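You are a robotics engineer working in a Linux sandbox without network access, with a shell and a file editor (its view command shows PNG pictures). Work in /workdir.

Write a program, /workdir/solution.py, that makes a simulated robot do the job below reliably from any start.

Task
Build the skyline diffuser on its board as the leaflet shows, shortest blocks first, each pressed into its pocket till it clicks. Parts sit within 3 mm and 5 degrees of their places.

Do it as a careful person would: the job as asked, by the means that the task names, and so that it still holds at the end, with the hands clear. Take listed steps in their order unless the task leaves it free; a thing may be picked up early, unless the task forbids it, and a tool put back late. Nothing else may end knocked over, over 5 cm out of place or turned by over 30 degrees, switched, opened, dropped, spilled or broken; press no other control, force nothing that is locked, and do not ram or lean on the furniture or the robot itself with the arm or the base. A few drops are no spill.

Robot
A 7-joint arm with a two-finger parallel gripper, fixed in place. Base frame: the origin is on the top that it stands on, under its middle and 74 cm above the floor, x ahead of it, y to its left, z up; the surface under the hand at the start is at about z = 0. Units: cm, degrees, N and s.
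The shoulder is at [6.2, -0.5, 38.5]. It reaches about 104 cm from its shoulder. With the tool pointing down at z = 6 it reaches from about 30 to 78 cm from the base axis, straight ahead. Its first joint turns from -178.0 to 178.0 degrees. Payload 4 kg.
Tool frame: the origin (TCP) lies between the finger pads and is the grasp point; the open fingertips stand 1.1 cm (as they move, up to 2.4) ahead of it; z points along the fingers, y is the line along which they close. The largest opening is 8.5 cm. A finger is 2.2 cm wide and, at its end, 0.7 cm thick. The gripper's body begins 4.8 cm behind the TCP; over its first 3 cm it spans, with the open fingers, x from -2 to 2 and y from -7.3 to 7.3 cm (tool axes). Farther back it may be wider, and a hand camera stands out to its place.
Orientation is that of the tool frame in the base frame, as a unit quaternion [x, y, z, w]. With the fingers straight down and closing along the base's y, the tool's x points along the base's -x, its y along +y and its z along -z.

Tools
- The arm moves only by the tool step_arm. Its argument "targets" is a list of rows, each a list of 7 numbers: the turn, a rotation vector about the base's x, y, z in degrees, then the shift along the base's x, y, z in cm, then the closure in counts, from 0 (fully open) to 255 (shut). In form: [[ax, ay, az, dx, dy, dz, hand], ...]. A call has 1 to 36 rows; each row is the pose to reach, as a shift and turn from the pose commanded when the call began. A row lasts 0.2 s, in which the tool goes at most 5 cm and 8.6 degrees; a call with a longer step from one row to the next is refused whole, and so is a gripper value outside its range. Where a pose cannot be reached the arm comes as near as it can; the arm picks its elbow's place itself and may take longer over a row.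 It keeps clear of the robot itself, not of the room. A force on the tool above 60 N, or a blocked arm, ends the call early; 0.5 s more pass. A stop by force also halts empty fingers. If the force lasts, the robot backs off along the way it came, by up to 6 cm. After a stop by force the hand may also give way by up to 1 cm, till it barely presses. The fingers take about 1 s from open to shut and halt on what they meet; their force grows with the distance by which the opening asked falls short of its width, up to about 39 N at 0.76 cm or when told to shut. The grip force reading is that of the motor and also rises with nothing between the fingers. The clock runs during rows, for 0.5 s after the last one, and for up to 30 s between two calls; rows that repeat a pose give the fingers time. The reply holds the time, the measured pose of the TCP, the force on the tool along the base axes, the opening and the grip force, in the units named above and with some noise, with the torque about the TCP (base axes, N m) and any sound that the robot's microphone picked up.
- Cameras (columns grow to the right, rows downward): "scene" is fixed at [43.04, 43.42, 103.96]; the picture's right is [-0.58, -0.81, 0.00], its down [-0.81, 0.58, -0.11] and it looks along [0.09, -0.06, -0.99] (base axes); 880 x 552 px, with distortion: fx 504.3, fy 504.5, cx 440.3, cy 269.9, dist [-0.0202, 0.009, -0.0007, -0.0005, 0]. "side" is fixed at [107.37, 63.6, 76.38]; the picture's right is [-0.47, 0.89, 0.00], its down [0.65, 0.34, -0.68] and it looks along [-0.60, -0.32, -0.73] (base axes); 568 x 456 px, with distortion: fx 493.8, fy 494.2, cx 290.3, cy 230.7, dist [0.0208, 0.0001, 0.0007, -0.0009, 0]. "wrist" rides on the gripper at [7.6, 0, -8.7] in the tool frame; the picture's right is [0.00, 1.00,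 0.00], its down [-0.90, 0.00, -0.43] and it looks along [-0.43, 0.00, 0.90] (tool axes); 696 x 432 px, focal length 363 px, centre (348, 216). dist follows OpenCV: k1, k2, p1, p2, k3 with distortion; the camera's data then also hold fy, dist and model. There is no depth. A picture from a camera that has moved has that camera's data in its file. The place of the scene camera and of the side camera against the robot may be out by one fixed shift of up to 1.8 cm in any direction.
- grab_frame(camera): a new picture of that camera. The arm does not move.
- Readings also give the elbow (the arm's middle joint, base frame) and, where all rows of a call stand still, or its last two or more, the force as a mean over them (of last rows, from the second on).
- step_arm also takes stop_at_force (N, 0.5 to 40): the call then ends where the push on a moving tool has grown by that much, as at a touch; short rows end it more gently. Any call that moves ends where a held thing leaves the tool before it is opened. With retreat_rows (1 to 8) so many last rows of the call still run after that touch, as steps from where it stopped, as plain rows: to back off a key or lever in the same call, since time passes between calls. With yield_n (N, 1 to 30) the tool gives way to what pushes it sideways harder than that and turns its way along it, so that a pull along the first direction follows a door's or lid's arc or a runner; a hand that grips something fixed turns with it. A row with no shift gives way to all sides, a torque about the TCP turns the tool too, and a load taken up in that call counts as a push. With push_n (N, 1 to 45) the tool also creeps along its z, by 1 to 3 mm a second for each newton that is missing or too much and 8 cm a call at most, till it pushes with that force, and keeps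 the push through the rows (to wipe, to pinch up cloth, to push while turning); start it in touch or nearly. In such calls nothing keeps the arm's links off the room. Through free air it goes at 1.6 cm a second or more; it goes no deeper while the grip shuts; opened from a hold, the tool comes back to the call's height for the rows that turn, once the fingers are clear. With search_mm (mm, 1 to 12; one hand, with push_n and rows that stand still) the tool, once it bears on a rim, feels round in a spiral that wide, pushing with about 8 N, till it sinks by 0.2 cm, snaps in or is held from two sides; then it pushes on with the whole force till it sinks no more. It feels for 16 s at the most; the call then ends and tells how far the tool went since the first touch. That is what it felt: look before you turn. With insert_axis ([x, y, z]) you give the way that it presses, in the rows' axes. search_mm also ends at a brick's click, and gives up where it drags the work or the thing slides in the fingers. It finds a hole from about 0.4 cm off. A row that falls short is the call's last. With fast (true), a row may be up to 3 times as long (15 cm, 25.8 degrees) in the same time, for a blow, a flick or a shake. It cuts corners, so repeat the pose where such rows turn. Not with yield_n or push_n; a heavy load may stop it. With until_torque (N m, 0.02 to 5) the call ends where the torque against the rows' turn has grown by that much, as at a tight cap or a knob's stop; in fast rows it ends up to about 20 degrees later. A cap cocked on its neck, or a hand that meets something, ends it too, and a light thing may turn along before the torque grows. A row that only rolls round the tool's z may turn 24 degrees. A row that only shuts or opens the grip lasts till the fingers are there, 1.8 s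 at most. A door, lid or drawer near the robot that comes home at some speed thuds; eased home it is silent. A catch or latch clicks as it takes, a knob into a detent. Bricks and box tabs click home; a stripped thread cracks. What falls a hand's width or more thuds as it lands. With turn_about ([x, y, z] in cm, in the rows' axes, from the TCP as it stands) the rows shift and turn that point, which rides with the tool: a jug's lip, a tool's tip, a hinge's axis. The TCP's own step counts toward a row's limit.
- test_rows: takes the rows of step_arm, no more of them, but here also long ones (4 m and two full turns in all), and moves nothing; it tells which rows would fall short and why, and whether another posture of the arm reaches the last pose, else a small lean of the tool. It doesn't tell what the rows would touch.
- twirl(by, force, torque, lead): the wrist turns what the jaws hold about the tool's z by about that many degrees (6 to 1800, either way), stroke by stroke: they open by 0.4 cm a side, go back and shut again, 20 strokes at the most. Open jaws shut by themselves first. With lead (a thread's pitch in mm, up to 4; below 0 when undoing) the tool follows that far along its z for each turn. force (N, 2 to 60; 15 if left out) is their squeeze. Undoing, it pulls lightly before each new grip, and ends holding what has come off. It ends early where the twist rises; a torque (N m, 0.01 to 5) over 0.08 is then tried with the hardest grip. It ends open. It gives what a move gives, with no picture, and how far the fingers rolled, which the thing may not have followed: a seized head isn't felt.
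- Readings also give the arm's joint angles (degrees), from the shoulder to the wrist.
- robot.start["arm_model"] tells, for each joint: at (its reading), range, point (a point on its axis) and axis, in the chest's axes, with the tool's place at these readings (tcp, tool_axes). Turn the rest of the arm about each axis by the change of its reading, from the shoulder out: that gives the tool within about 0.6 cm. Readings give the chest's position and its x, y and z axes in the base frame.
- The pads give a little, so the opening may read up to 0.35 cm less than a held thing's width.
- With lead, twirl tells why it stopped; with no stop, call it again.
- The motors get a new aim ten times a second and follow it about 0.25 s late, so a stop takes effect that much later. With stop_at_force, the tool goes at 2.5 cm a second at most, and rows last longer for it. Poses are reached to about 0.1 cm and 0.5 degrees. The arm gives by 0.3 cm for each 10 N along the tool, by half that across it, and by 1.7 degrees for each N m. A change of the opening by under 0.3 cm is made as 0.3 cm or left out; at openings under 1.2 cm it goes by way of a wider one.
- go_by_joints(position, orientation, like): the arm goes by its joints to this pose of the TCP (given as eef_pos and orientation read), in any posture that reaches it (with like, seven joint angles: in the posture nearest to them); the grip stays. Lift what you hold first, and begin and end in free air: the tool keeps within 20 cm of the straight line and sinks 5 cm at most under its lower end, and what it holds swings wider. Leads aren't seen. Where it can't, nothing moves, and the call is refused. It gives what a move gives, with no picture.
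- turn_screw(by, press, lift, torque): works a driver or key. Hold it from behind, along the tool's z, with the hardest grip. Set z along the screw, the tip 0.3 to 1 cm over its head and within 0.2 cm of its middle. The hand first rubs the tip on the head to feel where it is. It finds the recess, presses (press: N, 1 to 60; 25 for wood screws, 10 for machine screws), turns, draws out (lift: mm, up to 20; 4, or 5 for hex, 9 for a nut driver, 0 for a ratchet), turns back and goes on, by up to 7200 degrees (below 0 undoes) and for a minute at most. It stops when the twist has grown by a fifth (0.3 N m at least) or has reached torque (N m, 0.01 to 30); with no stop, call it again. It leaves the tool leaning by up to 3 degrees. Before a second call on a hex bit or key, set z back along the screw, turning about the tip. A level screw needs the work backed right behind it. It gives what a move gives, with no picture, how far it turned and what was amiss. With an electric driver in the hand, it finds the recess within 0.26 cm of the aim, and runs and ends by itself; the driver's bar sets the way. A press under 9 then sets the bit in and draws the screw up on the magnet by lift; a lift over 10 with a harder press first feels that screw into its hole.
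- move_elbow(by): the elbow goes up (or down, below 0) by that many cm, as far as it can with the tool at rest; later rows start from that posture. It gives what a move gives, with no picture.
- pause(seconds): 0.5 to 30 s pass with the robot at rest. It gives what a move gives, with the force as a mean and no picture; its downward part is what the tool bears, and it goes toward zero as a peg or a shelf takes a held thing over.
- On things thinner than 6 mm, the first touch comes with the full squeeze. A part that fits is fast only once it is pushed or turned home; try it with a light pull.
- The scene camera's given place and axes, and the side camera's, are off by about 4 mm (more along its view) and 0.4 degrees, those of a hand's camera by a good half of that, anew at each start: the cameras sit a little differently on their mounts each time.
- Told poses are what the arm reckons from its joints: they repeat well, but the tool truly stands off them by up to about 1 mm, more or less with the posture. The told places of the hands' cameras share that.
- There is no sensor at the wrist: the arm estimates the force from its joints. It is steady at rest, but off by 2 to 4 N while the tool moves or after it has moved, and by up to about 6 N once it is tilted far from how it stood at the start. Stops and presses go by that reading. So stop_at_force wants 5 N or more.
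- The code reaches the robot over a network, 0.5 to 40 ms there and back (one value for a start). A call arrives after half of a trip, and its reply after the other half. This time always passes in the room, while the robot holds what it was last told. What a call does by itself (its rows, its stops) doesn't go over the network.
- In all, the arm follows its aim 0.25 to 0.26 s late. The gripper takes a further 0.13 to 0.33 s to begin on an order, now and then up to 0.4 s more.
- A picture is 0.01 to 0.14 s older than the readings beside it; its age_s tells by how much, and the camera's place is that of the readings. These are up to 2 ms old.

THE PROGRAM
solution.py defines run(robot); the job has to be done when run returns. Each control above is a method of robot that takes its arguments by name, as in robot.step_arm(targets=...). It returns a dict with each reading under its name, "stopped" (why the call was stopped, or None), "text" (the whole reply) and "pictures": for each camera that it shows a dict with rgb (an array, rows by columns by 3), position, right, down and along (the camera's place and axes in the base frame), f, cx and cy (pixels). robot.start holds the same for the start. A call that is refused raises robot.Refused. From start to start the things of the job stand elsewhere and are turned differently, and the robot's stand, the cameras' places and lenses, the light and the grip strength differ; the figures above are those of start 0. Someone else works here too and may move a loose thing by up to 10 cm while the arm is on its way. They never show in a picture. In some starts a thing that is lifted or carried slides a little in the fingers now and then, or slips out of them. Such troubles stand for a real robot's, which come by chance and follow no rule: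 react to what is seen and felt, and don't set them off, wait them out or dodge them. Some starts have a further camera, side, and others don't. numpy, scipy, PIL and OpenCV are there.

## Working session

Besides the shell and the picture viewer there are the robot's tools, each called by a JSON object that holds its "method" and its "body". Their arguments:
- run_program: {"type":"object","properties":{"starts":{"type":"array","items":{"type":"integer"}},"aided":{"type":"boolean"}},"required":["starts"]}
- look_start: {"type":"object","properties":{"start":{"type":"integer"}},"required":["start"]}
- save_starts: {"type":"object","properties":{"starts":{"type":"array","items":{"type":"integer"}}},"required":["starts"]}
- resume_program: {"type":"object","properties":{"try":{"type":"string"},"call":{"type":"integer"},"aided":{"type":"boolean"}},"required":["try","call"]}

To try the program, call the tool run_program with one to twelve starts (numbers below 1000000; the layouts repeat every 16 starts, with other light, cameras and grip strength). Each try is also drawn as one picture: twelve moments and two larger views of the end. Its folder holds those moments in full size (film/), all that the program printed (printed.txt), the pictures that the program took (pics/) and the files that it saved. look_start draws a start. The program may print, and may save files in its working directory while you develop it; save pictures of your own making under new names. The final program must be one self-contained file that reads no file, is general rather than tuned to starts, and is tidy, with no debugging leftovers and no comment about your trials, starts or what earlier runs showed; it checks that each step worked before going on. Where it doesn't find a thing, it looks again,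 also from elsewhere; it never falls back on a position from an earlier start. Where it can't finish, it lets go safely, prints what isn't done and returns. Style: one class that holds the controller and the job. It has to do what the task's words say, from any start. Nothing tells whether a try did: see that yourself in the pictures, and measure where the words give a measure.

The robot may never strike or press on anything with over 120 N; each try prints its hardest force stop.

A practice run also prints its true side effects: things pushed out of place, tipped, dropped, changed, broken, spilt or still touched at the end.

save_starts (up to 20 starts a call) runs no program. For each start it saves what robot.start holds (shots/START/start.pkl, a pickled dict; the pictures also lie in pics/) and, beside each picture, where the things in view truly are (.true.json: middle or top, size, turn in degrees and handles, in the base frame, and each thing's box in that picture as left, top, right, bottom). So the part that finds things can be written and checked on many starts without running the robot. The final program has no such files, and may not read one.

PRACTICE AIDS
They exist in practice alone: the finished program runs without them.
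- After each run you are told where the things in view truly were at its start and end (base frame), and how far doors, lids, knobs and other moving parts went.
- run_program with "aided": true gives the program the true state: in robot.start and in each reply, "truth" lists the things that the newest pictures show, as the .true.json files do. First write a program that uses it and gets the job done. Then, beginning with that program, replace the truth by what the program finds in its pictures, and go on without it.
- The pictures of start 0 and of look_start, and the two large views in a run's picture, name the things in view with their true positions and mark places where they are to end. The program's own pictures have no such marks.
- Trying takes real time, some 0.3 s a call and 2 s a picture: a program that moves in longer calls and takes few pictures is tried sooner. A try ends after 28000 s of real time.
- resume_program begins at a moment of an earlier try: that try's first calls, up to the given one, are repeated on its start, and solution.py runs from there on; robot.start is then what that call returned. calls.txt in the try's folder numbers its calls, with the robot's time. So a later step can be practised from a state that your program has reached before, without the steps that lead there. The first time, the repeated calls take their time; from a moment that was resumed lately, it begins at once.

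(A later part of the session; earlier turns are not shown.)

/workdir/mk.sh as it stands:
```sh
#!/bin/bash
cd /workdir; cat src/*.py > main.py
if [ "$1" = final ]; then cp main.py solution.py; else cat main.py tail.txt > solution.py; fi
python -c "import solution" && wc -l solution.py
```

{"method": "run_program", "body": {"starts": [82004,82005,82006,82007,82008,82009,82010,82011,82012,82013,82014,82015]}}

```text
start 82004: the program ran to its end; ended at 844 s after 517 calls; force stops 0; side effects: none; picture: runs/028_start82004/film.png
truly, at the start (base frame, cm): diffuser board middle [26.3, -46.2, 2.2], turned 137.0 degrees; yellow block middle [21.3, -28.3, 1.8], turned 1.0 degrees; yellow block middle [57.0, -53.8, 1.8], turned 134.0 degrees; yellow block middle [16.0, -23.9, 1.8], turned 130.0 degrees; yellow block middle [30.8, -62.9, 1.8], turned -98.0 degrees; teal block middle [43.8, -40.9, 3.0], turned 136.0 degrees; teal block middle [11.2, -29.7, 3.0], turned 162.0 degrees; teal block middle [9.0, -41.7, 3.0], turned 135.0 degrees; red block middle [52.2, -43.6, 4.3], turned 157.0 degrees; red block middle [43.3, -63.0, 4.3], turned 101.0 degrees; red block middle [32.1, -29.9, 4.3], turned 150.0 degrees; red block middle [37.6, -68.6, 4.3], turned 121.0 degrees; black block middle [24.3, -16.9, 5.5], turned 142.0 degrees; black block middle [48.7, -55.4, 5.5], turned 128.0 degrees; black block middle [17.3, -36.0, 5.5], turned 137.0 degrees; black block middle [6.0, -34.7, 5.5], turned 125.0 degrees
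truly, at the end (base frame, cm): diffuser board middle [26.3, -46.2, 2.2], turned 137.0 degrees; yellow block middle [23.2, -52.6, 5.1], turned 137.0 degrees; yellow block middle [34.2, -46.5, 5.1], turned 47.0 degrees; yellow block middle [28.6, -46.7, 5.1], turned -43.0 degrees; yellow block middle [22.7, -41.3, 5.1], turned -133.0 degrees; teal block middle [28.3, -41.0, 6.3], turned 47.0 degrees; teal block middle [28.8, -52.4, 6.3], turned -43.0 degrees; teal block middle [17.3, -47.2, 6.3], turned 137.0 degrees; red block middle [20.0, -44.2, 7.6], turned 137.0 degrees; red block middle [26.1, -55.3, 7.6], turned -133.0 degrees; red block middle [25.6, -44.0, 7.6], turned 47.0 degrees; red block middle [31.3, -43.8, 7.6], turned 48.0 degrees; black block middle [31.5, -49.4, 8.8], turned 47.0 degrees; black block middle [25.9, -49.6, 8.8], turned -133.0 degrees; black block middle [25.4, -38.3, 8.8], turned 137.0 degrees; black block middle [20.2, -49.9, 8.8], turned -133.0 degrees
BOARD [ 26.19 -46.24] [-0.04  0.03 -0.51  0.04 -0.11  0.28] 1.0 6 t 44.0
STOCK 15 views 6 cpu 11 [] t 44.0
The diffuser is built.
END t 844.0 calls 517 seated 15

start 82005: the program ran to its end; ended at 1068 s after 629 calls; force stops 0; side effects: none; picture: runs/028_start82005/film.png
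truly, at the start (base frame, cm): diffuser board middle [29.0, -48.1, 2.2], turned 138.0 degrees; yellow block middle [33.8, -27.6, 1.8], turned -34.0 degrees; yellow block middle [59.2, -50.3, 1.8], turned -43.0 degrees; yellow block middle [23.9, -33.2, 1.8], turned 132.0 degrees; yellow block middle [34.8, -63.5, 1.8], turned -135.0 degrees; teal block middle [44.5, -55.5, 1.9], turned 138.0 degrees; teal block middle [12.1, -23.5, 1.9], turned -147.0 degrees; teal block middle [11.7, -45.3, 3.0], turned 122.0 degrees; red block middle [47.8, -43.4, 4.3], turned 128.0 degrees; red block middle [50.4, -60.9, 4.3], turned 138.0 degrees; red block middle [38.5, -34.1, 4.3], turned 146.0 degrees; red block middle [39.8, -73.7, 4.3], turned 167.0 degrees; black block middle [26.4, -23.4, 5.5], turned 142.0 degrees; black block middle [41.4, -61.0, 5.5], turned 160.0 degrees; black block middle [18.5, -37.7, 5.5], turned 140.0 degrees; black block middle [8.1, -36.0, 5.5], turned 102.0 degrees
truly, at the end (base frame, cm): diffuser board middle [28.9, -48.1, 2.2], turned 138.0 degrees; yellow block middle [36.9, -48.2, 5.1], turned -132.0 degrees; yellow block middle [25.3, -43.2, 5.1], turned -42.0 degrees; yellow block middle [25.9, -54.5, 5.1], turned -42.0 degrees; yellow block middle [31.2, -48.5, 5.1], turned -132.0 degrees; teal block middle [19.9, -49.1, 6.3], turned 48.0 degrees; teal block middle [31.6, -54.1, 6.3], turned 48.0 degrees; teal block middle [30.9, -42.8, 6.3], turned 48.0 degrees; red block middle [28.3, -45.8, 7.6], turned 48.0 degrees; red block middle [33.9, -45.5, 7.6], turned 138.0 degrees; red block middle [22.6, -46.1, 7.6], turned 139.0 degrees; red block middle [28.9, -57.1, 7.6], turned -132.0 degrees; black block middle [34.2, -51.2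, 8.8], turned 48.0 degrees; black block middle [28.6, -51.5, 8.8], turned -131.0 degrees; black block middle [22.9, -51.8, 8.8], turned -132.0 degrees; black block middle [27.9, -40.2, 8.8], turned 139.0 degrees
BOARD [ 28.89 -48.04] [ 0.04 -0.12 -0.3   0.06  0.19 -0.12] 1.0 6 t 40.4
STOCK 15 views 6 cpu 12 [('t', [42.2, -53.4, 1.9], 0.0), ('t', [9.4, -25.1, 1.9], 0.0)] t 40.4
    [592]   F=[0.8, 2.6, 26.9]  z=16.71
The diffuser is built.
END t 1068.3 calls 629 seated 15

start 82006: the program ran to its end; ended at 957 s after 577 calls; force stops 0; side effects: none; picture: runs/028_start82006/film.png
truly, at the start (base frame, cm): diffuser board middle [55.9, -6.0, 2.2], turned -177.0 degrees; yellow block middle [48.7, 9.2, 1.8], turned -74.0 degrees; yellow block middle [75.3, 7.1, 1.8], turned 171.0 degrees; yellow block middle [29.8, 1.1, 1.8], turned 172.0 degrees; yellow block middle [71.7, -14.9, 1.8], turned -175.0 degrees; teal block middle [73.0, -0.1, 3.0], turned 155.0 degrees; teal block middle [29.4, -10.2, 1.9], turned 126.0 degrees; teal block middle [40.2, -19.3, 3.0], turned 154.0 degrees; red block middle [62.0, 11.8, 4.3], turned 173.0 degrees; red block middle [72.9, -7.9, 4.3], turned -177.0 degrees; red block middle [40.6, 0.2, 4.3], turned -177.0 degrees; red block middle [82.5, -13.3, 4.3], turned -172.0 degrees; black block middle [29.5, 9.2, 5.5], turned 175.0 degrees; black block middle [79.1, -1.8, 5.5], turned 175.0 degrees; black block middle [41.8, -8.4, 5.5], turned 173.0 degrees; black block middle [30.9, -19.2, 5.5], turned 153.0 degrees
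truly, at the end (base frame, cm): diffuser board middle [55.9, -6.0, 2.2], turned -177.0 degrees; yellow block middle [49.9, -5.2, 5.1], turned -87.0 degrees; yellow block middle [57.8, -4.7, 5.1], turned -177.0 degrees; yellow block middle [61.6, -0.5, 5.1], turned -87.0 degrees; yellow block middle [58.3, -12.7, 5.1], turned 3.0 degrees; teal block middle [50.3, -13.2, 6.3], turned -177.0 degrees; teal block middle [62.1, -8.5, 6.3], turned 3.0 degrees; teal block middle [53.6, -1.0, 6.3], turned 93.0 degrees; red block middle [53.8, -5.0, 7.6], turned 93.0 degrees; red block middle [50.1, -9.2, 7.6], turned -177.0 degrees; red block middle [62.3, -12.5, 7.6], turned 3.0 degrees; red block middle [57.6, -0.7, 7.6], turned -177.0 degrees; black block middle [61.8, -4.5, 8.8], turned 93.0 degrees; black block middle [54.3, -12.9, 8.8], turned -87.0 degrees; black block middle [49.6, -1.2, 8.8], turned -178.0 degrees; black block middle [58.1, -8.7, 8.8], turned -86.0 degrees
BOARD [55.94 -5.92] [-0.11  0.13 -0.54 -0.07 -0.29 -0.01] 0.99 6 t 42.9
STOCK 15 views 6 cpu 13 [('t', [27.6, -7.6, 1.9], -0.0)] t 42.9
The diffuser is built.
END t 956.5 calls 577 seated 15

start 82007: the program ran to its end; ended at 1555 s after 875 calls; force stops 0; side effects: none; picture: runs/028_start82007/film.png
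truly, at the start (base frame, cm): diffuser board middle [32.3, -39.9, 2.2], turned 135.0 degrees; yellow block middle [32.8, -16.1, 1.8], turned 148.0 degrees; yellow block middle [60.1, -46.1, 1.8], turned 161.0 degrees; yellow block middle [24.6, -13.9, 1.8], turned 110.0 degrees; yellow block middle [33.8, -58.9, 1.8], turned 146.0 degrees; teal block middle [44.7, -47.8, 3.0], turned 111.0 degrees; teal block middle [10.5, -23.0, 1.9], turned 37.0 degrees; teal block middle [14.0, -38.1, 1.9], turned -39.0 degrees; red block middle [50.0, -42.8, 1.9], turned -67.0 degrees; red block middle [39.5, -53.2, 4.3], turned 138.0 degrees; red block middle [41.1, -25.2, 4.3], turned 107.0 degrees; red block middle [42.6, -63.1, 4.3], turned 125.0 degrees; black block middle [27.9, -20.7, 5.5], turned 142.0 degrees; black block middle [52.4, -55.8, 5.5], turned 141.0 degrees; black block middle [21.0, -31.9, 1.9], turned 20.0 degrees; black block middle [6.4, -30.4, 5.5], turned 110.0 degrees
truly, at the end (base frame, cm): diffuser board middle [32.3, -39.9, 2.2], turned 135.0 degrees; yellow block middle [28.9, -46.1, 5.1], turned 135.0 degrees; yellow block middle [28.9, -34.8, 5.1], turned 135.0 degrees; yellow block middle [40.2, -40.4, 5.1], turned -135.0 degrees; yellow block middle [34.5, -40.4, 5.1], turned 135.0 degrees; teal block middle [34.5, -34.8, 6.3], turned -45.0 degrees; teal block middle [23.2, -40.4, 6.3], turned 45.0 degrees; teal block middle [34.5, -46.1, 6.3], turned -135.0 degrees; red block middle [31.7, -48.9, 7.6], turned -45.0 degrees; red block middle [26.0, -37.6, 7.6], turned 135.0 degrees; red block middle [31.7, -37.6, 7.6], turned 45.0 degrees; red block middle [37.4, -37.6, 7.6], turned 135.0 degrees; black block middle [31.7, -43.3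, 8.8], turned -135.0 degrees; black block middle [31.7, -32.0, 8.8], turned 45.0 degrees; black block middle [37.4, -43.3, 8.8], turned -45.0 degrees; black block middle [26.0, -43.3, 8.8], turned -135.0 degrees
BOARD [ 32.23 -39.72] [-0.01  0.19 -0.19  0.11 -0.16  0.16] 1.0 6 t 40.7
STOCK 15 views 6 cpu 12 [('b', [26.1, -29.8, 1.9], 0.0), ('r', [51.6, -46.6, 1.9], 0.0), ('t', [12.9, -21.0, 1.9], 0.0), ('t', [16.3, -39.9, 1.9], 0.0)] t 40.7
Looking again: the yellow block or a neighbour is not where it was.
INSPECT teal [ 10.75 -23.75   3.  ] 0 146
INSPECT black [ 20.28 -32.04   2.5 ] 1 155
STOCK 15 views 12 cpu 32 [('r', [51.6, -46.4, 1.9], -0.0), ('t', [16.4, -39.9, 1.9], 0.0), ('t', [12.9, -21.0, 1.9], 0.0), ('b', [26.2, -29.8, 1.9], 0.0)] t 320.4
    [291] stopped in row 7: the held thing left the tool; the commanded pose is now the measured one thud F=[0.6, -0.3, 3.7]  z=20.81
Looking again: the teal block slipped out of the fingers.
INSPECT black [ 36.76 -32.93   8.23] 0 316
STOCK 15 views 6 cpu 9 [('b', [26.2, -29.8, 1.9], 0.0), ('r', [51.6, -46.6, 1.9], 0.0), ('t', [12.9, -21.0, 1.9], 0.0), ('t', [-2.0, -35.5, 1.9], 0.0)] t 628.1
REFUSED go_by_joints it found no way there; nothing moved
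    [647] stopped in row 3: the held thing left the tool; the commanded pose is now the measured one  F=[-0.9, 1.9, 5.1]  z=13.86
Looking again: the black block slipped out of the fingers.
    [648] stopped in row 3: the held thing left the tool; the commanded pose is now the measured one  F=[-1.3, 0.0, 1.8]  z=17.85
STOCK 15 views 3 cpu 1 [('b', [26.1, -29.8, 1.9], 0.0)] t 1191.9
    [672] stopped in row 4: the held thing left the tool; the commanded pose is now the measured one  F=[0.1, 1.0, 1.8]  z=20.35
Looking again: the black block slipped out of the fingers.
INSPECT black [ 35.48 -31.61   8.65] 0 692
STOCK 15 views 6 cpu 7 [('b', [26.1, -29.8, 1.9], 0.0)] t 1256.9
Looking again: the fingers did not get hold of the black block.
STOCK 15 views 3 cpu 2 [('b', [26.2, -29.8, 1.9], 0.0)] t 1340.7
The diffuser is built.
END t 1555.4 calls 875 seated 15

start 82008: the program ran to its end; ended at 880 s after 536 calls; force stops 0; side effects: none; picture: runs/028_start82008/film.png
truly, at the start (base frame, cm): diffuser board middle [63.2, -6.4, 2.2], turned 179.0 degrees; yellow block middle [49.0, 13.2, 1.8], turned -78.0 degrees; yellow block middle [81.4, 7.8, 1.8], turned -146.0 degrees; yellow block middle [34.7, 2.0, 1.8], turned -172.0 degrees; yellow block middle [81.1, -14.4, 1.8], turned 159.0 degrees; teal block middle [78.7, -0.9, 3.0], turned 167.0 degrees; teal block middle [42.3, -6.7, 3.0], turned 179.0 degrees; teal block middle [48.5, -14.4, 3.0], turned 171.0 degrees; red block middle [73.8, 10.2, 4.3], turned 169.0 degrees; red block middle [77.2, -6.9, 4.3], turned -173.0 degrees; red block middle [44.4, -0.7, 4.3], turned -166.0 degrees; red block middle [79.8, -22.7, 4.3], turned -171.0 degrees; black block middle [38.2, 12.0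, 5.5], turned -177.0 degrees; black block middle [86.8, 0.2, 5.5], turned 160.0 degrees; black block middle [49.7, -7.8, 5.5], turned 175.0 degrees; black block middle [38.8, -14.4, 5.5], turned -163.0 degrees
truly, at the end (base frame, cm): diffuser board middle [63.2, -6.4, 2.2], turned 179.0 degrees; yellow block middle [57.2, -5.1, 5.1], turned -91.0 degrees; yellow block middle [69.3, -1.3, 5.1], turned 179.0 degrees; yellow block middle [65.1, -13.2, 5.1], turned -91.0 degrees; yellow block middle [65.2, -5.2, 5.1], turned 179.0 degrees; teal block middle [57.1, -13.1, 6.3], turned 179.0 degrees; teal block middle [69.1, -9.3, 6.3], turned -1.0 degrees; teal block middle [61.3, -1.1, 6.3], turned 179.0 degrees; red block middle [61.2, -5.1, 7.6], turned 89.0 degrees; red block middle [69.1, -13.3, 7.6], turned -92.0 degrees; red block middle [57.1, -9.1, 7.6], turned 179.0 degrees; red block middle [65.3, -1.2, 7.6], turned 89.0 degrees; black block middle [57.3, -1.1, 8.8], turned 179.0 degrees; black block middle [69.2, -5.3, 8.8], turned 89.0 degrees; black block middle [65.1, -9.2, 8.8], turned -91.0 degrees; black block middle [61.1, -13.1, 8.8], turned -91.0 degrees
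BOARD [63.   -6.41] [ 0.07  0.18  0.3   0.26 -0.18 -0.2 ] 1.0 6 t 45.2
STOCK 15 views 6 cpu 12 [] t 45.2
Looking again: the teal block or a neighbour is not where it was.
STOCK 15 views 4 cpu 5 [] t 334.4
The diffuser is built.
END t 879.8 calls 536 seated 15

start 82009: the program ran to its end; ended at 843 s after 520 calls; force stops 0; side effects: none; picture: runs/028_start82009/film.png
truly, at the start (base frame, cm): diffuser board middle [59.1, -8.3, 2.2], turned -178.0 degrees; yellow block middle [46.4, 6.7, 1.8], turned 158.0 degrees; yellow block middle [80.9, 4.9, 1.8], turned 174.0 degrees; yellow block middle [33.5, -5.0, 1.8], turned -172.0 degrees; yellow block middle [76.9, -20.3, 1.8], turned 178.0 degrees; teal block middle [75.3, -4.1, 3.0], turned 149.0 degrees; teal block middle [38.3, -12.6, 3.0], turned -166.0 degrees; teal block middle [41.3, -20.2, 3.0], turned -174.0 degrees; red block middle [73.5, 2.1, 4.3], turned 175.0 degrees; red block middle [73.2, -12.1, 4.3], turned -159.0 degrees; red block middle [45.4, -7.1, 4.3], turned -175.0 degrees; red block middle [85.6, -19.6, 4.3], turned 161.0 degrees; black block middle [36.2, 3.5, 5.5], turned -167.0 degrees; black block middle [84.8, -5.8, 5.5], turned 167.0 degrees; black block middle [45.0, -13.8, 5.5], turned -171.0 degrees; black block middle [33.2, -19.1, 5.5], turned -159.0 degrees
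truly, at the end (base frame, cm): diffuser board middle [59.1, -8.3, 2.2], turned -178.0 degrees; yellow block middle [53.0, -7.4, 5.1], turned -178.0 degrees; yellow block middle [61.0, -7.1, 5.1], turned -178.0 degrees; yellow block middle [61.3, -15.1, 5.1], turned 2.0 degrees; yellow block middle [64.9, -2.9, 5.1], turned 92.0 degrees; teal block middle [65.2, -10.9, 6.3], turned -178.0 degrees; teal block middle [56.9, -3.2, 6.3], turned 92.0 degrees; teal block middle [53.4, -15.4, 6.3], turned -178.0 degrees; red block middle [53.2, -11.4, 7.6], turned -178.0 degrees; red block middle [65.3, -14.9, 7.6], turned -88.0 degrees; red block middle [57.0, -7.2, 7.6], turned -178.0 degrees; red block middle [60.9, -3.1, 7.6], turned -88.0 degrees; black block middle [61.2, -11.1, 8.8], turned -87.0 degrees; black block middle [65.0, -6.9, 8.8], turned 92.0 degrees; black block middle [52.9, -3.4, 8.8], turned -178.0 degrees; black block middle [57.3, -15.2, 8.8], turned 2.0 degrees
BOARD [58.92 -8.34] [ 0.05 -0.14  0.19 -0.03  0.05  0.18] 1.0 6 t 43.7
STOCK 15 views 6 cpu 11 [] t 43.7
The diffuser is built.
END t 842.7 calls 520 seated 15

start 82010: the program ran to its end; ended at 874 s after 544 calls; force stops 0; side effects: none; picture: runs/028_start82010/film.png
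truly, at the start (base frame, cm): diffuser board middle [54.5, -1.3, 2.2], turned 180.0 degrees; yellow block middle [44.6, 12.8, 1.8], turned -178.0 degrees; yellow block middle [73.4, 3.8, 1.8], turned 157.0 degrees; yellow block middle [31.3, 8.2, 1.8], turned -164.0 degrees; yellow block middle [70.8, -14.2, 1.8], turned 144.0 degrees; teal block middle [72.3, 11.7, 3.0], turned -167.0 degrees; teal block middle [33.2, -4.1, 3.0], turned -161.0 degrees; teal block middle [39.7, -12.4, 3.0], turned 169.0 degrees; red block middle [68.8, 18.4, 4.3], turned -173.0 degrees; red block middle [83.3, -0.9, 4.3], turned 180.0 degrees; red block middle [39.3, 5.1, 4.3], turned -171.0 degrees; red block middle [73.0, -4.1, 4.3], turned -148.0 degrees; black block middle [35.2, 16.8, 5.5], turned 161.0 degrees; black block middle [80.2, 5.6, 5.5], turned -179.0 degrees; black block middle [41.0, -2.0, 5.5], turned -179.0 degrees; black block middle [32.4, -12.6, 5.5], turned 156.0 degrees
truly, at the end (base frame, cm): diffuser board middle [54.5, -1.3, 2.2], turned 180.0 degrees; yellow block middle [48.5, 0.0, 5.1], turned 89.0 degrees; yellow block middle [56.5, -0.1, 5.1], turned 90.0 degrees; yellow block middle [60.5, 3.9, 5.1], turned 90.0 degrees; yellow block middle [56.5, -8.1, 5.1], turned 180.0 degrees; teal block middle [48.5, -8.0, 6.3], turned -90.0 degrees; teal block middle [60.5, -4.1, 6.3], turned -90.0 degrees; teal block middle [52.5, 4.0, 6.3], turned 89.0 degrees; red block middle [48.5, -4.0, 7.6], turned 179.0 degrees; red block middle [56.5, 3.9, 7.6], turned 179.0 degrees; red block middle [52.5, 0.0, 7.6], turned 0.0 degrees; red block middle [60.5, -8.1, 7.6], turned -91.0 degrees; black block middle [48.5, 4.0, 8.8], turned 90.0 degrees; black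 block middle [56.5, -4.1, 8.8], turned -90.0 degrees; black block middle [52.5, -8.0, 8.8], turned -90.0 degrees; black block middle [60.5, -0.1, 8.8], turned 89.0 degrees
BOARD [54.61 -1.24] [ 0.06  0.1   0.24  0.08 -0.47  0.31] 1.0 6 t 42.9
STOCK 15 views 6 cpu 12 [] t 42.9
Looking again: the yellow block or a neighbour is not where it was.
STOCK 15 views 4 cpu 7 [] t 90.1
The diffuser is built.
END t 873.5 calls 544 seated 15

start 82011: the program ran to its end; ended at 948 s after 566 calls; force stops 0; side effects: none; picture: runs/028_start82011/film.png
truly, at the start (base frame, cm): diffuser board middle [25.0, -46.0, 2.2], turned 127.0 degrees; yellow block middle [29.0, -19.5, 1.8], turned 3.0 degrees; yellow block middle [50.0, -51.0, 1.8], turned 155.0 degrees; yellow block middle [19.4, -21.4, 1.8], turned 134.0 degrees; yellow block middle [31.9, -64.3, 1.8], turned 155.0 degrees; teal block middle [43.5, -37.3, 3.0], turned 139.0 degrees; teal block middle [11.6, -28.3, 3.0], turned 141.0 degrees; teal block middle [6.8, -42.3, 3.0], turned 136.0 degrees; red block middle [51.8, -42.1, 4.3], turned 117.0 degrees; red block middle [38.9, -57.9, 4.3], turned 137.0 degrees; red block middle [21.9, -28.5, 4.3], turned 139.0 degrees; red block middle [42.9, -65.0, 4.3], turned 103.0 degrees; black block middle [23.1, -16.4, 5.5], turned 144.0 degrees; black block middle [47.8, -57.6, 5.5], turned 123.0 degrees; black block middle [15.9, -34.4, 5.5], turned 129.0 degrees; black block middle [6.0, -33.2, 5.5], turned 140.0 degrees
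truly, at the end (base frame, cm): diffuser board middle [25.0, -46.0, 2.2], turned 127.0 degrees; yellow block middle [32.7, -47.6, 5.1], turned -143.0 degrees; yellow block middle [20.7, -51.6, 5.1], turned -53.0 degrees; yellow block middle [27.1, -46.8, 5.1], turned 37.0 degrees; yellow block middle [22.3, -40.4, 5.1], turned -143.0 degrees; teal block middle [27.9, -41.2, 6.3], turned 37.0 degrees; teal block middle [26.3, -52.4, 6.3], turned -143.0 degrees; teal block middle [15.9, -45.2, 6.3], turned 127.0 degrees; red block middle [19.1, -42.8, 7.6], turned 127.0 degrees; red block middle [30.3, -44.4, 7.6], turned 127.0 degrees; red block middle [24.7, -43.6, 7.6], turned 127.0 degrees; red block middle [23.1, -54.8, 7.6], turned -143.0 degrees; black block middle [25.5, -38.0, 8.8], turned 127.0 degrees; black block middle [23.9, -49.2, 8.8], turned -143.0 degrees; black block middle [18.3, -48.4, 8.8], turned -143.0 degrees; black block middle [29.5, -50.0, 8.8], turned 127.0 degrees
BOARD [ 24.92 -45.85] [-0.02  0.15 -0.1   0.18  0.19 -0.19] 1.0 6 t 40.4
INSPECT black [ 29.7  -38.68   6.54] 0 29
STOCK 15 views 9 cpu 21 [] t 92.1
Looking again: the teal block or a neighbour is not where it was.
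STOCK 15 views 4 cpu 6 [] t 364.4
The diffuser is built.
END t 948.2 calls 566 seated 15

start 82012: the program ran to its end; ended at 970 s after 579 calls; force stops 0; side effects: none; picture: runs/028_start82012/film.png
truly, at the start (base frame, cm): diffuser board middle [61.0, -0.4, 2.2], turned -180.0 degrees; yellow block middle [47.4, 13.9, 1.8], turned -178.0 degrees; yellow block middle [77.6, 4.4, 1.8], turned -2.0 degrees; yellow block middle [46.7, 7.7, 1.8], turned 171.0 degrees; yellow block middle [74.8, -15.1, 1.8], turned 146.0 degrees; teal block middle [68.3, 16.0, 3.0], turned 160.0 degrees; teal block middle [39.0, -12.8, 3.0], turned 157.0 degrees; teal block middle [46.9, -15.2, 3.0], turned -165.0 degrees; red block middle [78.2, 15.6, 4.3], turned -166.0 degrees; red block middle [83.2, -3.9, 4.3], turned -164.0 degrees; red block middle [54.7, 15.9, 4.3], turned 173.0 degrees; red block middle [85.3, -17.4, 4.3], turned -163.0 degrees; black block middle [38.5, 14.0, 5.5], turned -137.0 degrees; black block middle [74.4, -3.7, 5.5], turned -179.0 degrees; black block middle [47.8, -3.7, 1.9], turned -62.0 degrees; black block middle [31.7, -2.6, 5.5], turned 155.0 degrees
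truly, at the end (base frame, cm): diffuser board middle [61.0, -0.4, 2.2], turned 180.0 degrees; yellow block middle [67.0, 4.8, 5.1], turned 90.0 degrees; yellow block middle [63.0, 0.8, 5.1], turned 180.0 degrees; yellow block middle [55.0, 0.8, 5.1], turned 90.0 degrees; yellow block middle [63.0, -7.2, 5.1], turned 180.0 degrees; teal block middle [67.0, -3.2, 6.3], turned 180.0 degrees; teal block middle [59.0, 4.8, 6.3], turned 90.0 degrees; teal block middle [55.0, -7.2, 6.3], turned -180.0 degrees; red block middle [59.0, 0.8, 7.6], turned 90.0 degrees; red block middle [63.0, 4.8, 7.6], turned 180.0 degrees; red block middle [55.0, -3.2, 7.6], turned 180.0 degrees; red block middle [67.0, -7.2, 7.6], turned 90.0 degrees; black block middle [59.0, -7.2, 8.8], turned -90.0 degrees; black block middle [55.0, 4.8, 8.8], turned 180.0 degrees; black block middle [67.0, 0.8, 8.8], turned -90.0 degrees; black block middle [63.0, -3.2, 8.8], turned 0.0 degrees
BOARD [60.92 -0.39] [ 0.28  0.16 -0.6   0.1  -0.24 -0.03] 0.99 6 t 43.9
STOCK 15 views 6 cpu 12 [('b', [50.0, -8.7, 1.9], -0.0)] t 43.9
Looking again: the yellow block or a neighbour is not where it was.
STOCK 15 views 4 cpu 5 [('b', [50.0, -8.7, 1.9], 0.0)] t 142.5
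    [239]   F=[-3.2, -0.2, 30.1]  z=11.71
    [353] stopped in row 3: the held thing left the tool; the commanded pose is now the measured one  F=[-1.3, -1.7, 1.0]  z=11.54
Looking again: the red block slipped out of the fingers.
    [354] stopped in row 3: the held thing left the tool; the commanded pose is now the measured one  F=[-0.4, 0.0, -1.6]  z=15.8
STOCK 15 views 3 cpu 3 [('b', [50.1, -8.7, 1.9], -0.0)] t 602.2
The diffuser is built.
END t 970.4 calls 579 seated 15

start 82013: the program ran to its end; ended at 829 s after 507 calls; force stops 0; side effects: none; picture: runs/028_start82013/film.png
truly, at the start (base frame, cm): diffuser board middle [61.3, -8.3, 2.2], turned -169.0 degrees; yellow block middle [55.0, 9.0, 1.8], turned -114.0 degrees; yellow block middle [86.4, 9.5, 1.8], turned 147.0 degrees; yellow block middle [35.4, 2.2, 1.8], turned 153.0 degrees; yellow block middle [76.0, -18.5, 1.8], turned -179.0 degrees; teal block middle [76.3, 2.0, 3.0], turned 166.0 degrees; teal block middle [38.5, -8.8, 3.0], turned -142.0 degrees; teal block middle [40.7, -15.9, 3.0], turned 172.0 degrees; red block middle [65.0, 9.5, 4.3], turned -160.0 degrees; red block middle [83.3, 0.2, 4.3], turned -171.0 degrees; red block middle [44.1, 2.9, 4.3], turned -175.0 degrees; red block middle [82.8, -17.4, 4.3], turned -170.0 degrees; black block middle [38.0, 9.1, 5.5], turned 169.0 degrees; black block middle [78.1, -8.6, 5.5], turned -176.0 degrees; black block middle [44.7, -7.9, 5.5], turned -176.0 degrees; black block middle [34.7, -15.2, 5.5], turned -172.0 degrees
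truly, at the end (base frame, cm): diffuser board middle [61.3, -8.3, 2.2], turned -169.0 degrees; yellow block middle [55.2, -8.3, 5.1], turned -79.0 degrees; yellow block middle [66.2, -2.0, 5.1], turned 101.0 degrees; yellow block middle [63.0, -6.7, 5.1], turned 11.0 degrees; yellow block middle [64.6, -14.6, 5.1], turned -79.0 degrees; teal block middle [58.3, -3.6, 6.3], turned 101.0 degrees; teal block middle [56.7, -16.1, 6.3], turned -169.0 degrees; teal block middle [67.7, -9.9, 6.3], turned -79.0 degrees; red block middle [59.1, -7.5, 7.6], turned 101.0 degrees; red block middle [62.3, -2.8, 7.6], turned -169.0 degrees; red block middle [56.0, -12.2, 7.6], turned -169.0 degrees; red block middle [68.5, -13.8, 7.6], turned -79.0 degrees; black block middle [60.7, -15.3, 8.8], turned -79.0 degrees; black block middle [63.8, -10.6, 8.8], turned -79.0 degrees; black block middle [54.4, -4.3, 8.8], turned -169.0 degrees; black block middle [67.0, -5.9, 8.8], turned 101.0 degrees
BOARD [61.37 -8.4 ] [-0.1   0.26 -0.22  0.32 -0.09 -0.27] 0.99 6 t 45.0
STOCK 15 views 6 cpu 13 [] t 45.0
The diffuser is built.
END t 828.9 calls 507 seated 15

start 82014: the program ran to its end; ended at 1028 s after 590 calls; force stops 0; side effects: none; picture: runs/028_start82014/film.png
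truly, at the start (base frame, cm): diffuser board middle [59.3, -11.1, 2.2], turned -178.0 degrees; yellow block middle [49.9, 7.8, 1.8], turned 25.0 degrees; yellow block middle [87.1, 5.2, 1.8], turned -66.0 degrees; yellow block middle [33.6, -12.2, 1.8], turned 154.0 degrees; yellow block middle [74.7, -24.3, 1.8], turned -161.0 degrees; teal block middle [64.0, 5.3, 1.9], turned 87.0 degrees; teal block middle [44.1, -3.9, 3.0], turned 175.0 degrees; teal block middle [43.9, -21.2, 3.0], turned 164.0 degrees; red block middle [78.1, 1.4, 4.3], turned -175.0 degrees; red block middle [73.7, -12.9, 4.3], turned 160.0 degrees; red block middle [56.7, 5.3, 4.3], turned -179.0 degrees; red block middle [86.7, -21.7, 4.3], turned -156.0 degrees; black block middle [40.0, 4.7, 5.5], turned -147.0 degrees; black block middle [82.3, -5.9, 5.5], turned 158.0 degrees; black block middle [45.3, -11.6, 5.5], turned -172.0 degrees; black block middle [34.3, -18.9, 5.5], turned -178.0 degrees
truly, at the end (base frame, cm): diffuser board middle [59.4, -11.1, 2.2], turned -178.0 degrees; yellow block middle [53.3, -10.1, 5.1], turned 2.0 degrees; yellow block middle [61.3, -9.8, 5.1], turned -177.0 degrees; yellow block middle [65.1, -5.6, 5.1], turned 2.0 degrees; yellow block middle [61.6, -17.8, 5.1], turned -88.0 degrees; teal block middle [65.5, -13.6, 6.3], turned -88.0 degrees; teal block middle [57.2, -6.0, 6.3], turned -178.0 degrees; teal block middle [53.6, -18.1, 6.3], turned -88.0 degrees; red block middle [61.2, -5.8, 7.6], turned -178.0 degrees; red block middle [57.3, -10.0, 7.6], turned 92.0 degrees; red block middle [53.5, -14.1, 7.6], turned -178.0 degrees; red block middle [65.6, -17.6, 7.6], turned -178.0 degrees; black block middle [57.6, -17.9, 8.8],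 turned -88.0 degrees; black block middle [65.3, -9.6, 8.8], turned 92.0 degrees; black block middle [53.2, -6.1, 8.8], turned -178.0 degrees; black block middle [61.5, -13.8, 8.8], turned -88.0 degrees
BOARD [ 59.27 -11.19] [-0.02  0.24 -0.22  0.24  0.15  0.15] 0.99 6 t 44.7
INSPECT yellow [86.97  4.73  3.13] 0 29
STOCK 15 views 9 cpu 15 [('t', [64.1, 8.2, 1.9], -0.0)] t 92.6
Looking again: the hand stopped short of its goal: stopped in row 8: the force on the tool changed by as much as was asked; the commanded pose now lies on the row's line, as far along as the tool got.
INSPECT teal [66.36  2.5   3.13] 0 269
STOCK 15 views 6 cpu 11 [('t', [66.2, 6.3, 1.9], -0.0)] t 497.5
The diffuser is built.
END t 1027.9 calls 590 seated 15

start 82015: the program ran to its end; ended at 1202 s after 685 calls; force stops 0; side effects: none; picture: runs/028_start82015/film.png
truly, at the start (base frame, cm): diffuser board middle [62.1, 0.5, 2.2], turned -176.0 degrees; yellow block middle [47.7, 16.8, 1.8], turned -71.0 degrees; yellow block middle [85.0, 9.7, 1.8], turned -179.0 degrees; yellow block middle [37.9, 7.2, 1.8], turned -170.0 degrees; yellow block middle [76.7, -14.4, 1.8], turned -174.0 degrees; teal block middle [76.0, 4.8, 3.0], turned -177.0 degrees; teal block middle [36.4, -7.4, 1.9], turned -50.0 degrees; teal block middle [44.1, -14.1, 1.9], turned -109.0 degrees; red block middle [76.8, 11.0, 4.3], turned 154.0 degrees; red block middle [76.0, -3.5, 4.3], turned 174.0 degrees; red block middle [56.0, 15.7, 4.3], turned -180.0 degrees; red block middle [82.8, -12.7, 4.3], turned -161.0 degrees; black block middle [35.1, 14.4, 5.5], turned -176.0 degrees; black block middle [83.0, 3.6, 5.5], turned 176.0 degrees; black block middle [45.4, -2.2,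 5.5], turned 166.0 degrees; black block middle [36.6, -14.8, 5.5], turned 169.0 degrees
truly, at the end (base frame, cm): diffuser board middle [62.1, 0.5, 2.2], turned -176.0 degrees; yellow block middle [56.0, 1.4, 5.1], turned -86.0 degrees; yellow block middle [64.0, 1.9, 5.1], turned -176.0 degrees; yellow block middle [67.7, 6.1, 5.1], turned -176.0 degrees; yellow block middle [64.5, -6.1, 5.1], turned -86.0 degrees; teal block middle [59.8, 5.6, 6.3], turned -176.0 degrees; teal block middle [68.3, -1.9, 6.3], turned -86.0 degrees; teal block middle [56.5, -6.6, 6.3], turned 4.0 degrees; red block middle [63.8, 5.9, 7.6], turned -176.0 degrees; red block middle [60.0, 1.6, 7.6], turned 94.0 degrees; red block middle [56.3, -2.6, 7.6], turned -176.0 degrees; red block middle [68.5, -5.9, 7.6], turned -86.0 degrees; black block middle [68.0, 2.1, 8.8], turned 94.0 degrees; black block middle [64.3, -2.1, 8.8], turned 4.0 degrees; black block middle [55.8, 5.3, 8.8], turned -176.0 degrees; black block middle [60.5, -6.4, 8.8], turned -86.0 degrees
BOARD [62.19  0.71] [-0.09  0.02  0.04  0.27 -0.11 -0.11] 1.0 6 t 45.6
STOCK 15 views 6 cpu 12 [('t', [38.4, -9.6, 1.9], 0.0), ('t', [43.2, -16.8, 1.9], -0.0)] t 45.6
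    [135] the held thing left the tool; the commanded pose is now the measured one thud F=[1.5, -1.0, 0.1]  z=23.0
Looking again: the black block slipped out of the fingers.
INSPECT teal [36.67 -6.31  3.47] 0 155
STOCK 15 views 6 cpu 7 [('t', [43.2, -16.8, 1.9], -0.0), ('t', [38.4, -9.6, 1.9], 0.0)] t 295.7
Looking again: the teal block or a neighbour is not where it was.
STOCK 15 views 4 cpu 6 [('t', [43.2, -16.8, 1.9], -0.0), ('t', [32.6, -9.0, 1.9], -0.0)] t 380.9
    [277] stopped in row 6: the held thing left the tool; the commanded pose is now the measured one thud F=[0.8, -0.6, 0.4]  z=17.05
Looking again: the teal block slipped out of the fingers.
STOCK 15 views 3 cpu 4 [('t', [38.4, -9.6, 1.9], 0.0), ('t', [43.8, 10.4, 1.9], -0.0)] t 532.1
The diffuser is built.
END t 1201.6 calls 685 seated 15
```

```bash
cd /workdir; grep -n -B12 -A6 "stopped short" runs/028_start82014/full.txt | cut -c1-220; ./mk.sh final; cp solution.py final_v3.py; grep -n "pickle\|open(\|debug\|TODO" solution.py; python -m pyflakes solution.py 2>&1 | head
```

```text
63-  loose 0.91/165 
64-  PLACE (0, 3) cpu 0.0
65-  held 0.96/80 moved [-0.07 -0.07 -0.09  0.  ] 
66-  board 0.86/417 moved [-0.04  0.03 -0.05]
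67-  held 0.98/80 moved [ 0.    0.02 -0.01  0.  ] 
68-  board 0.90/255 moved [-0.02  0.02 -0.01]
69-  -> set z 3.39
70-    [236]  snap F=[-3.3, 1.3, 25.9]  z=11.74
71-  HOME (0, 3)
72-PICK ('teal', array([64.07,  8.23]), 'tilt', 30, 'lean', 120) cpu 1.7 [238] t 426.6
73-  loose 1.00/72 
74-  loose 1.00/144 
75:Looking again: the hand stopped short of its goal: stopped in row 8: the force on the tool changed by as much as was asked; the commanded pose now lies on the row's line, as far along as the tool got.
76-INSPECT teal [66.36  2.5   3.13] 0 269
77-STOCK 15 views 6 cpu 11 [('t', [66.2, 6.3, 1.9], -0.0)] t 497.5
78-PICK ('teal', array([66.18,  6.29]), 'tilt', 23, 'lean', 68) cpu 2.3 [269] t 497.5
79-  loose 0.97/69 
80-  loose 0.93/136 
81-  PLACE (array([ 75.85, -26.59,   0.  ]), np.float64(1.0)) cpu 1.6
1626 solution.py
python3.13: No module named pyflakes
```

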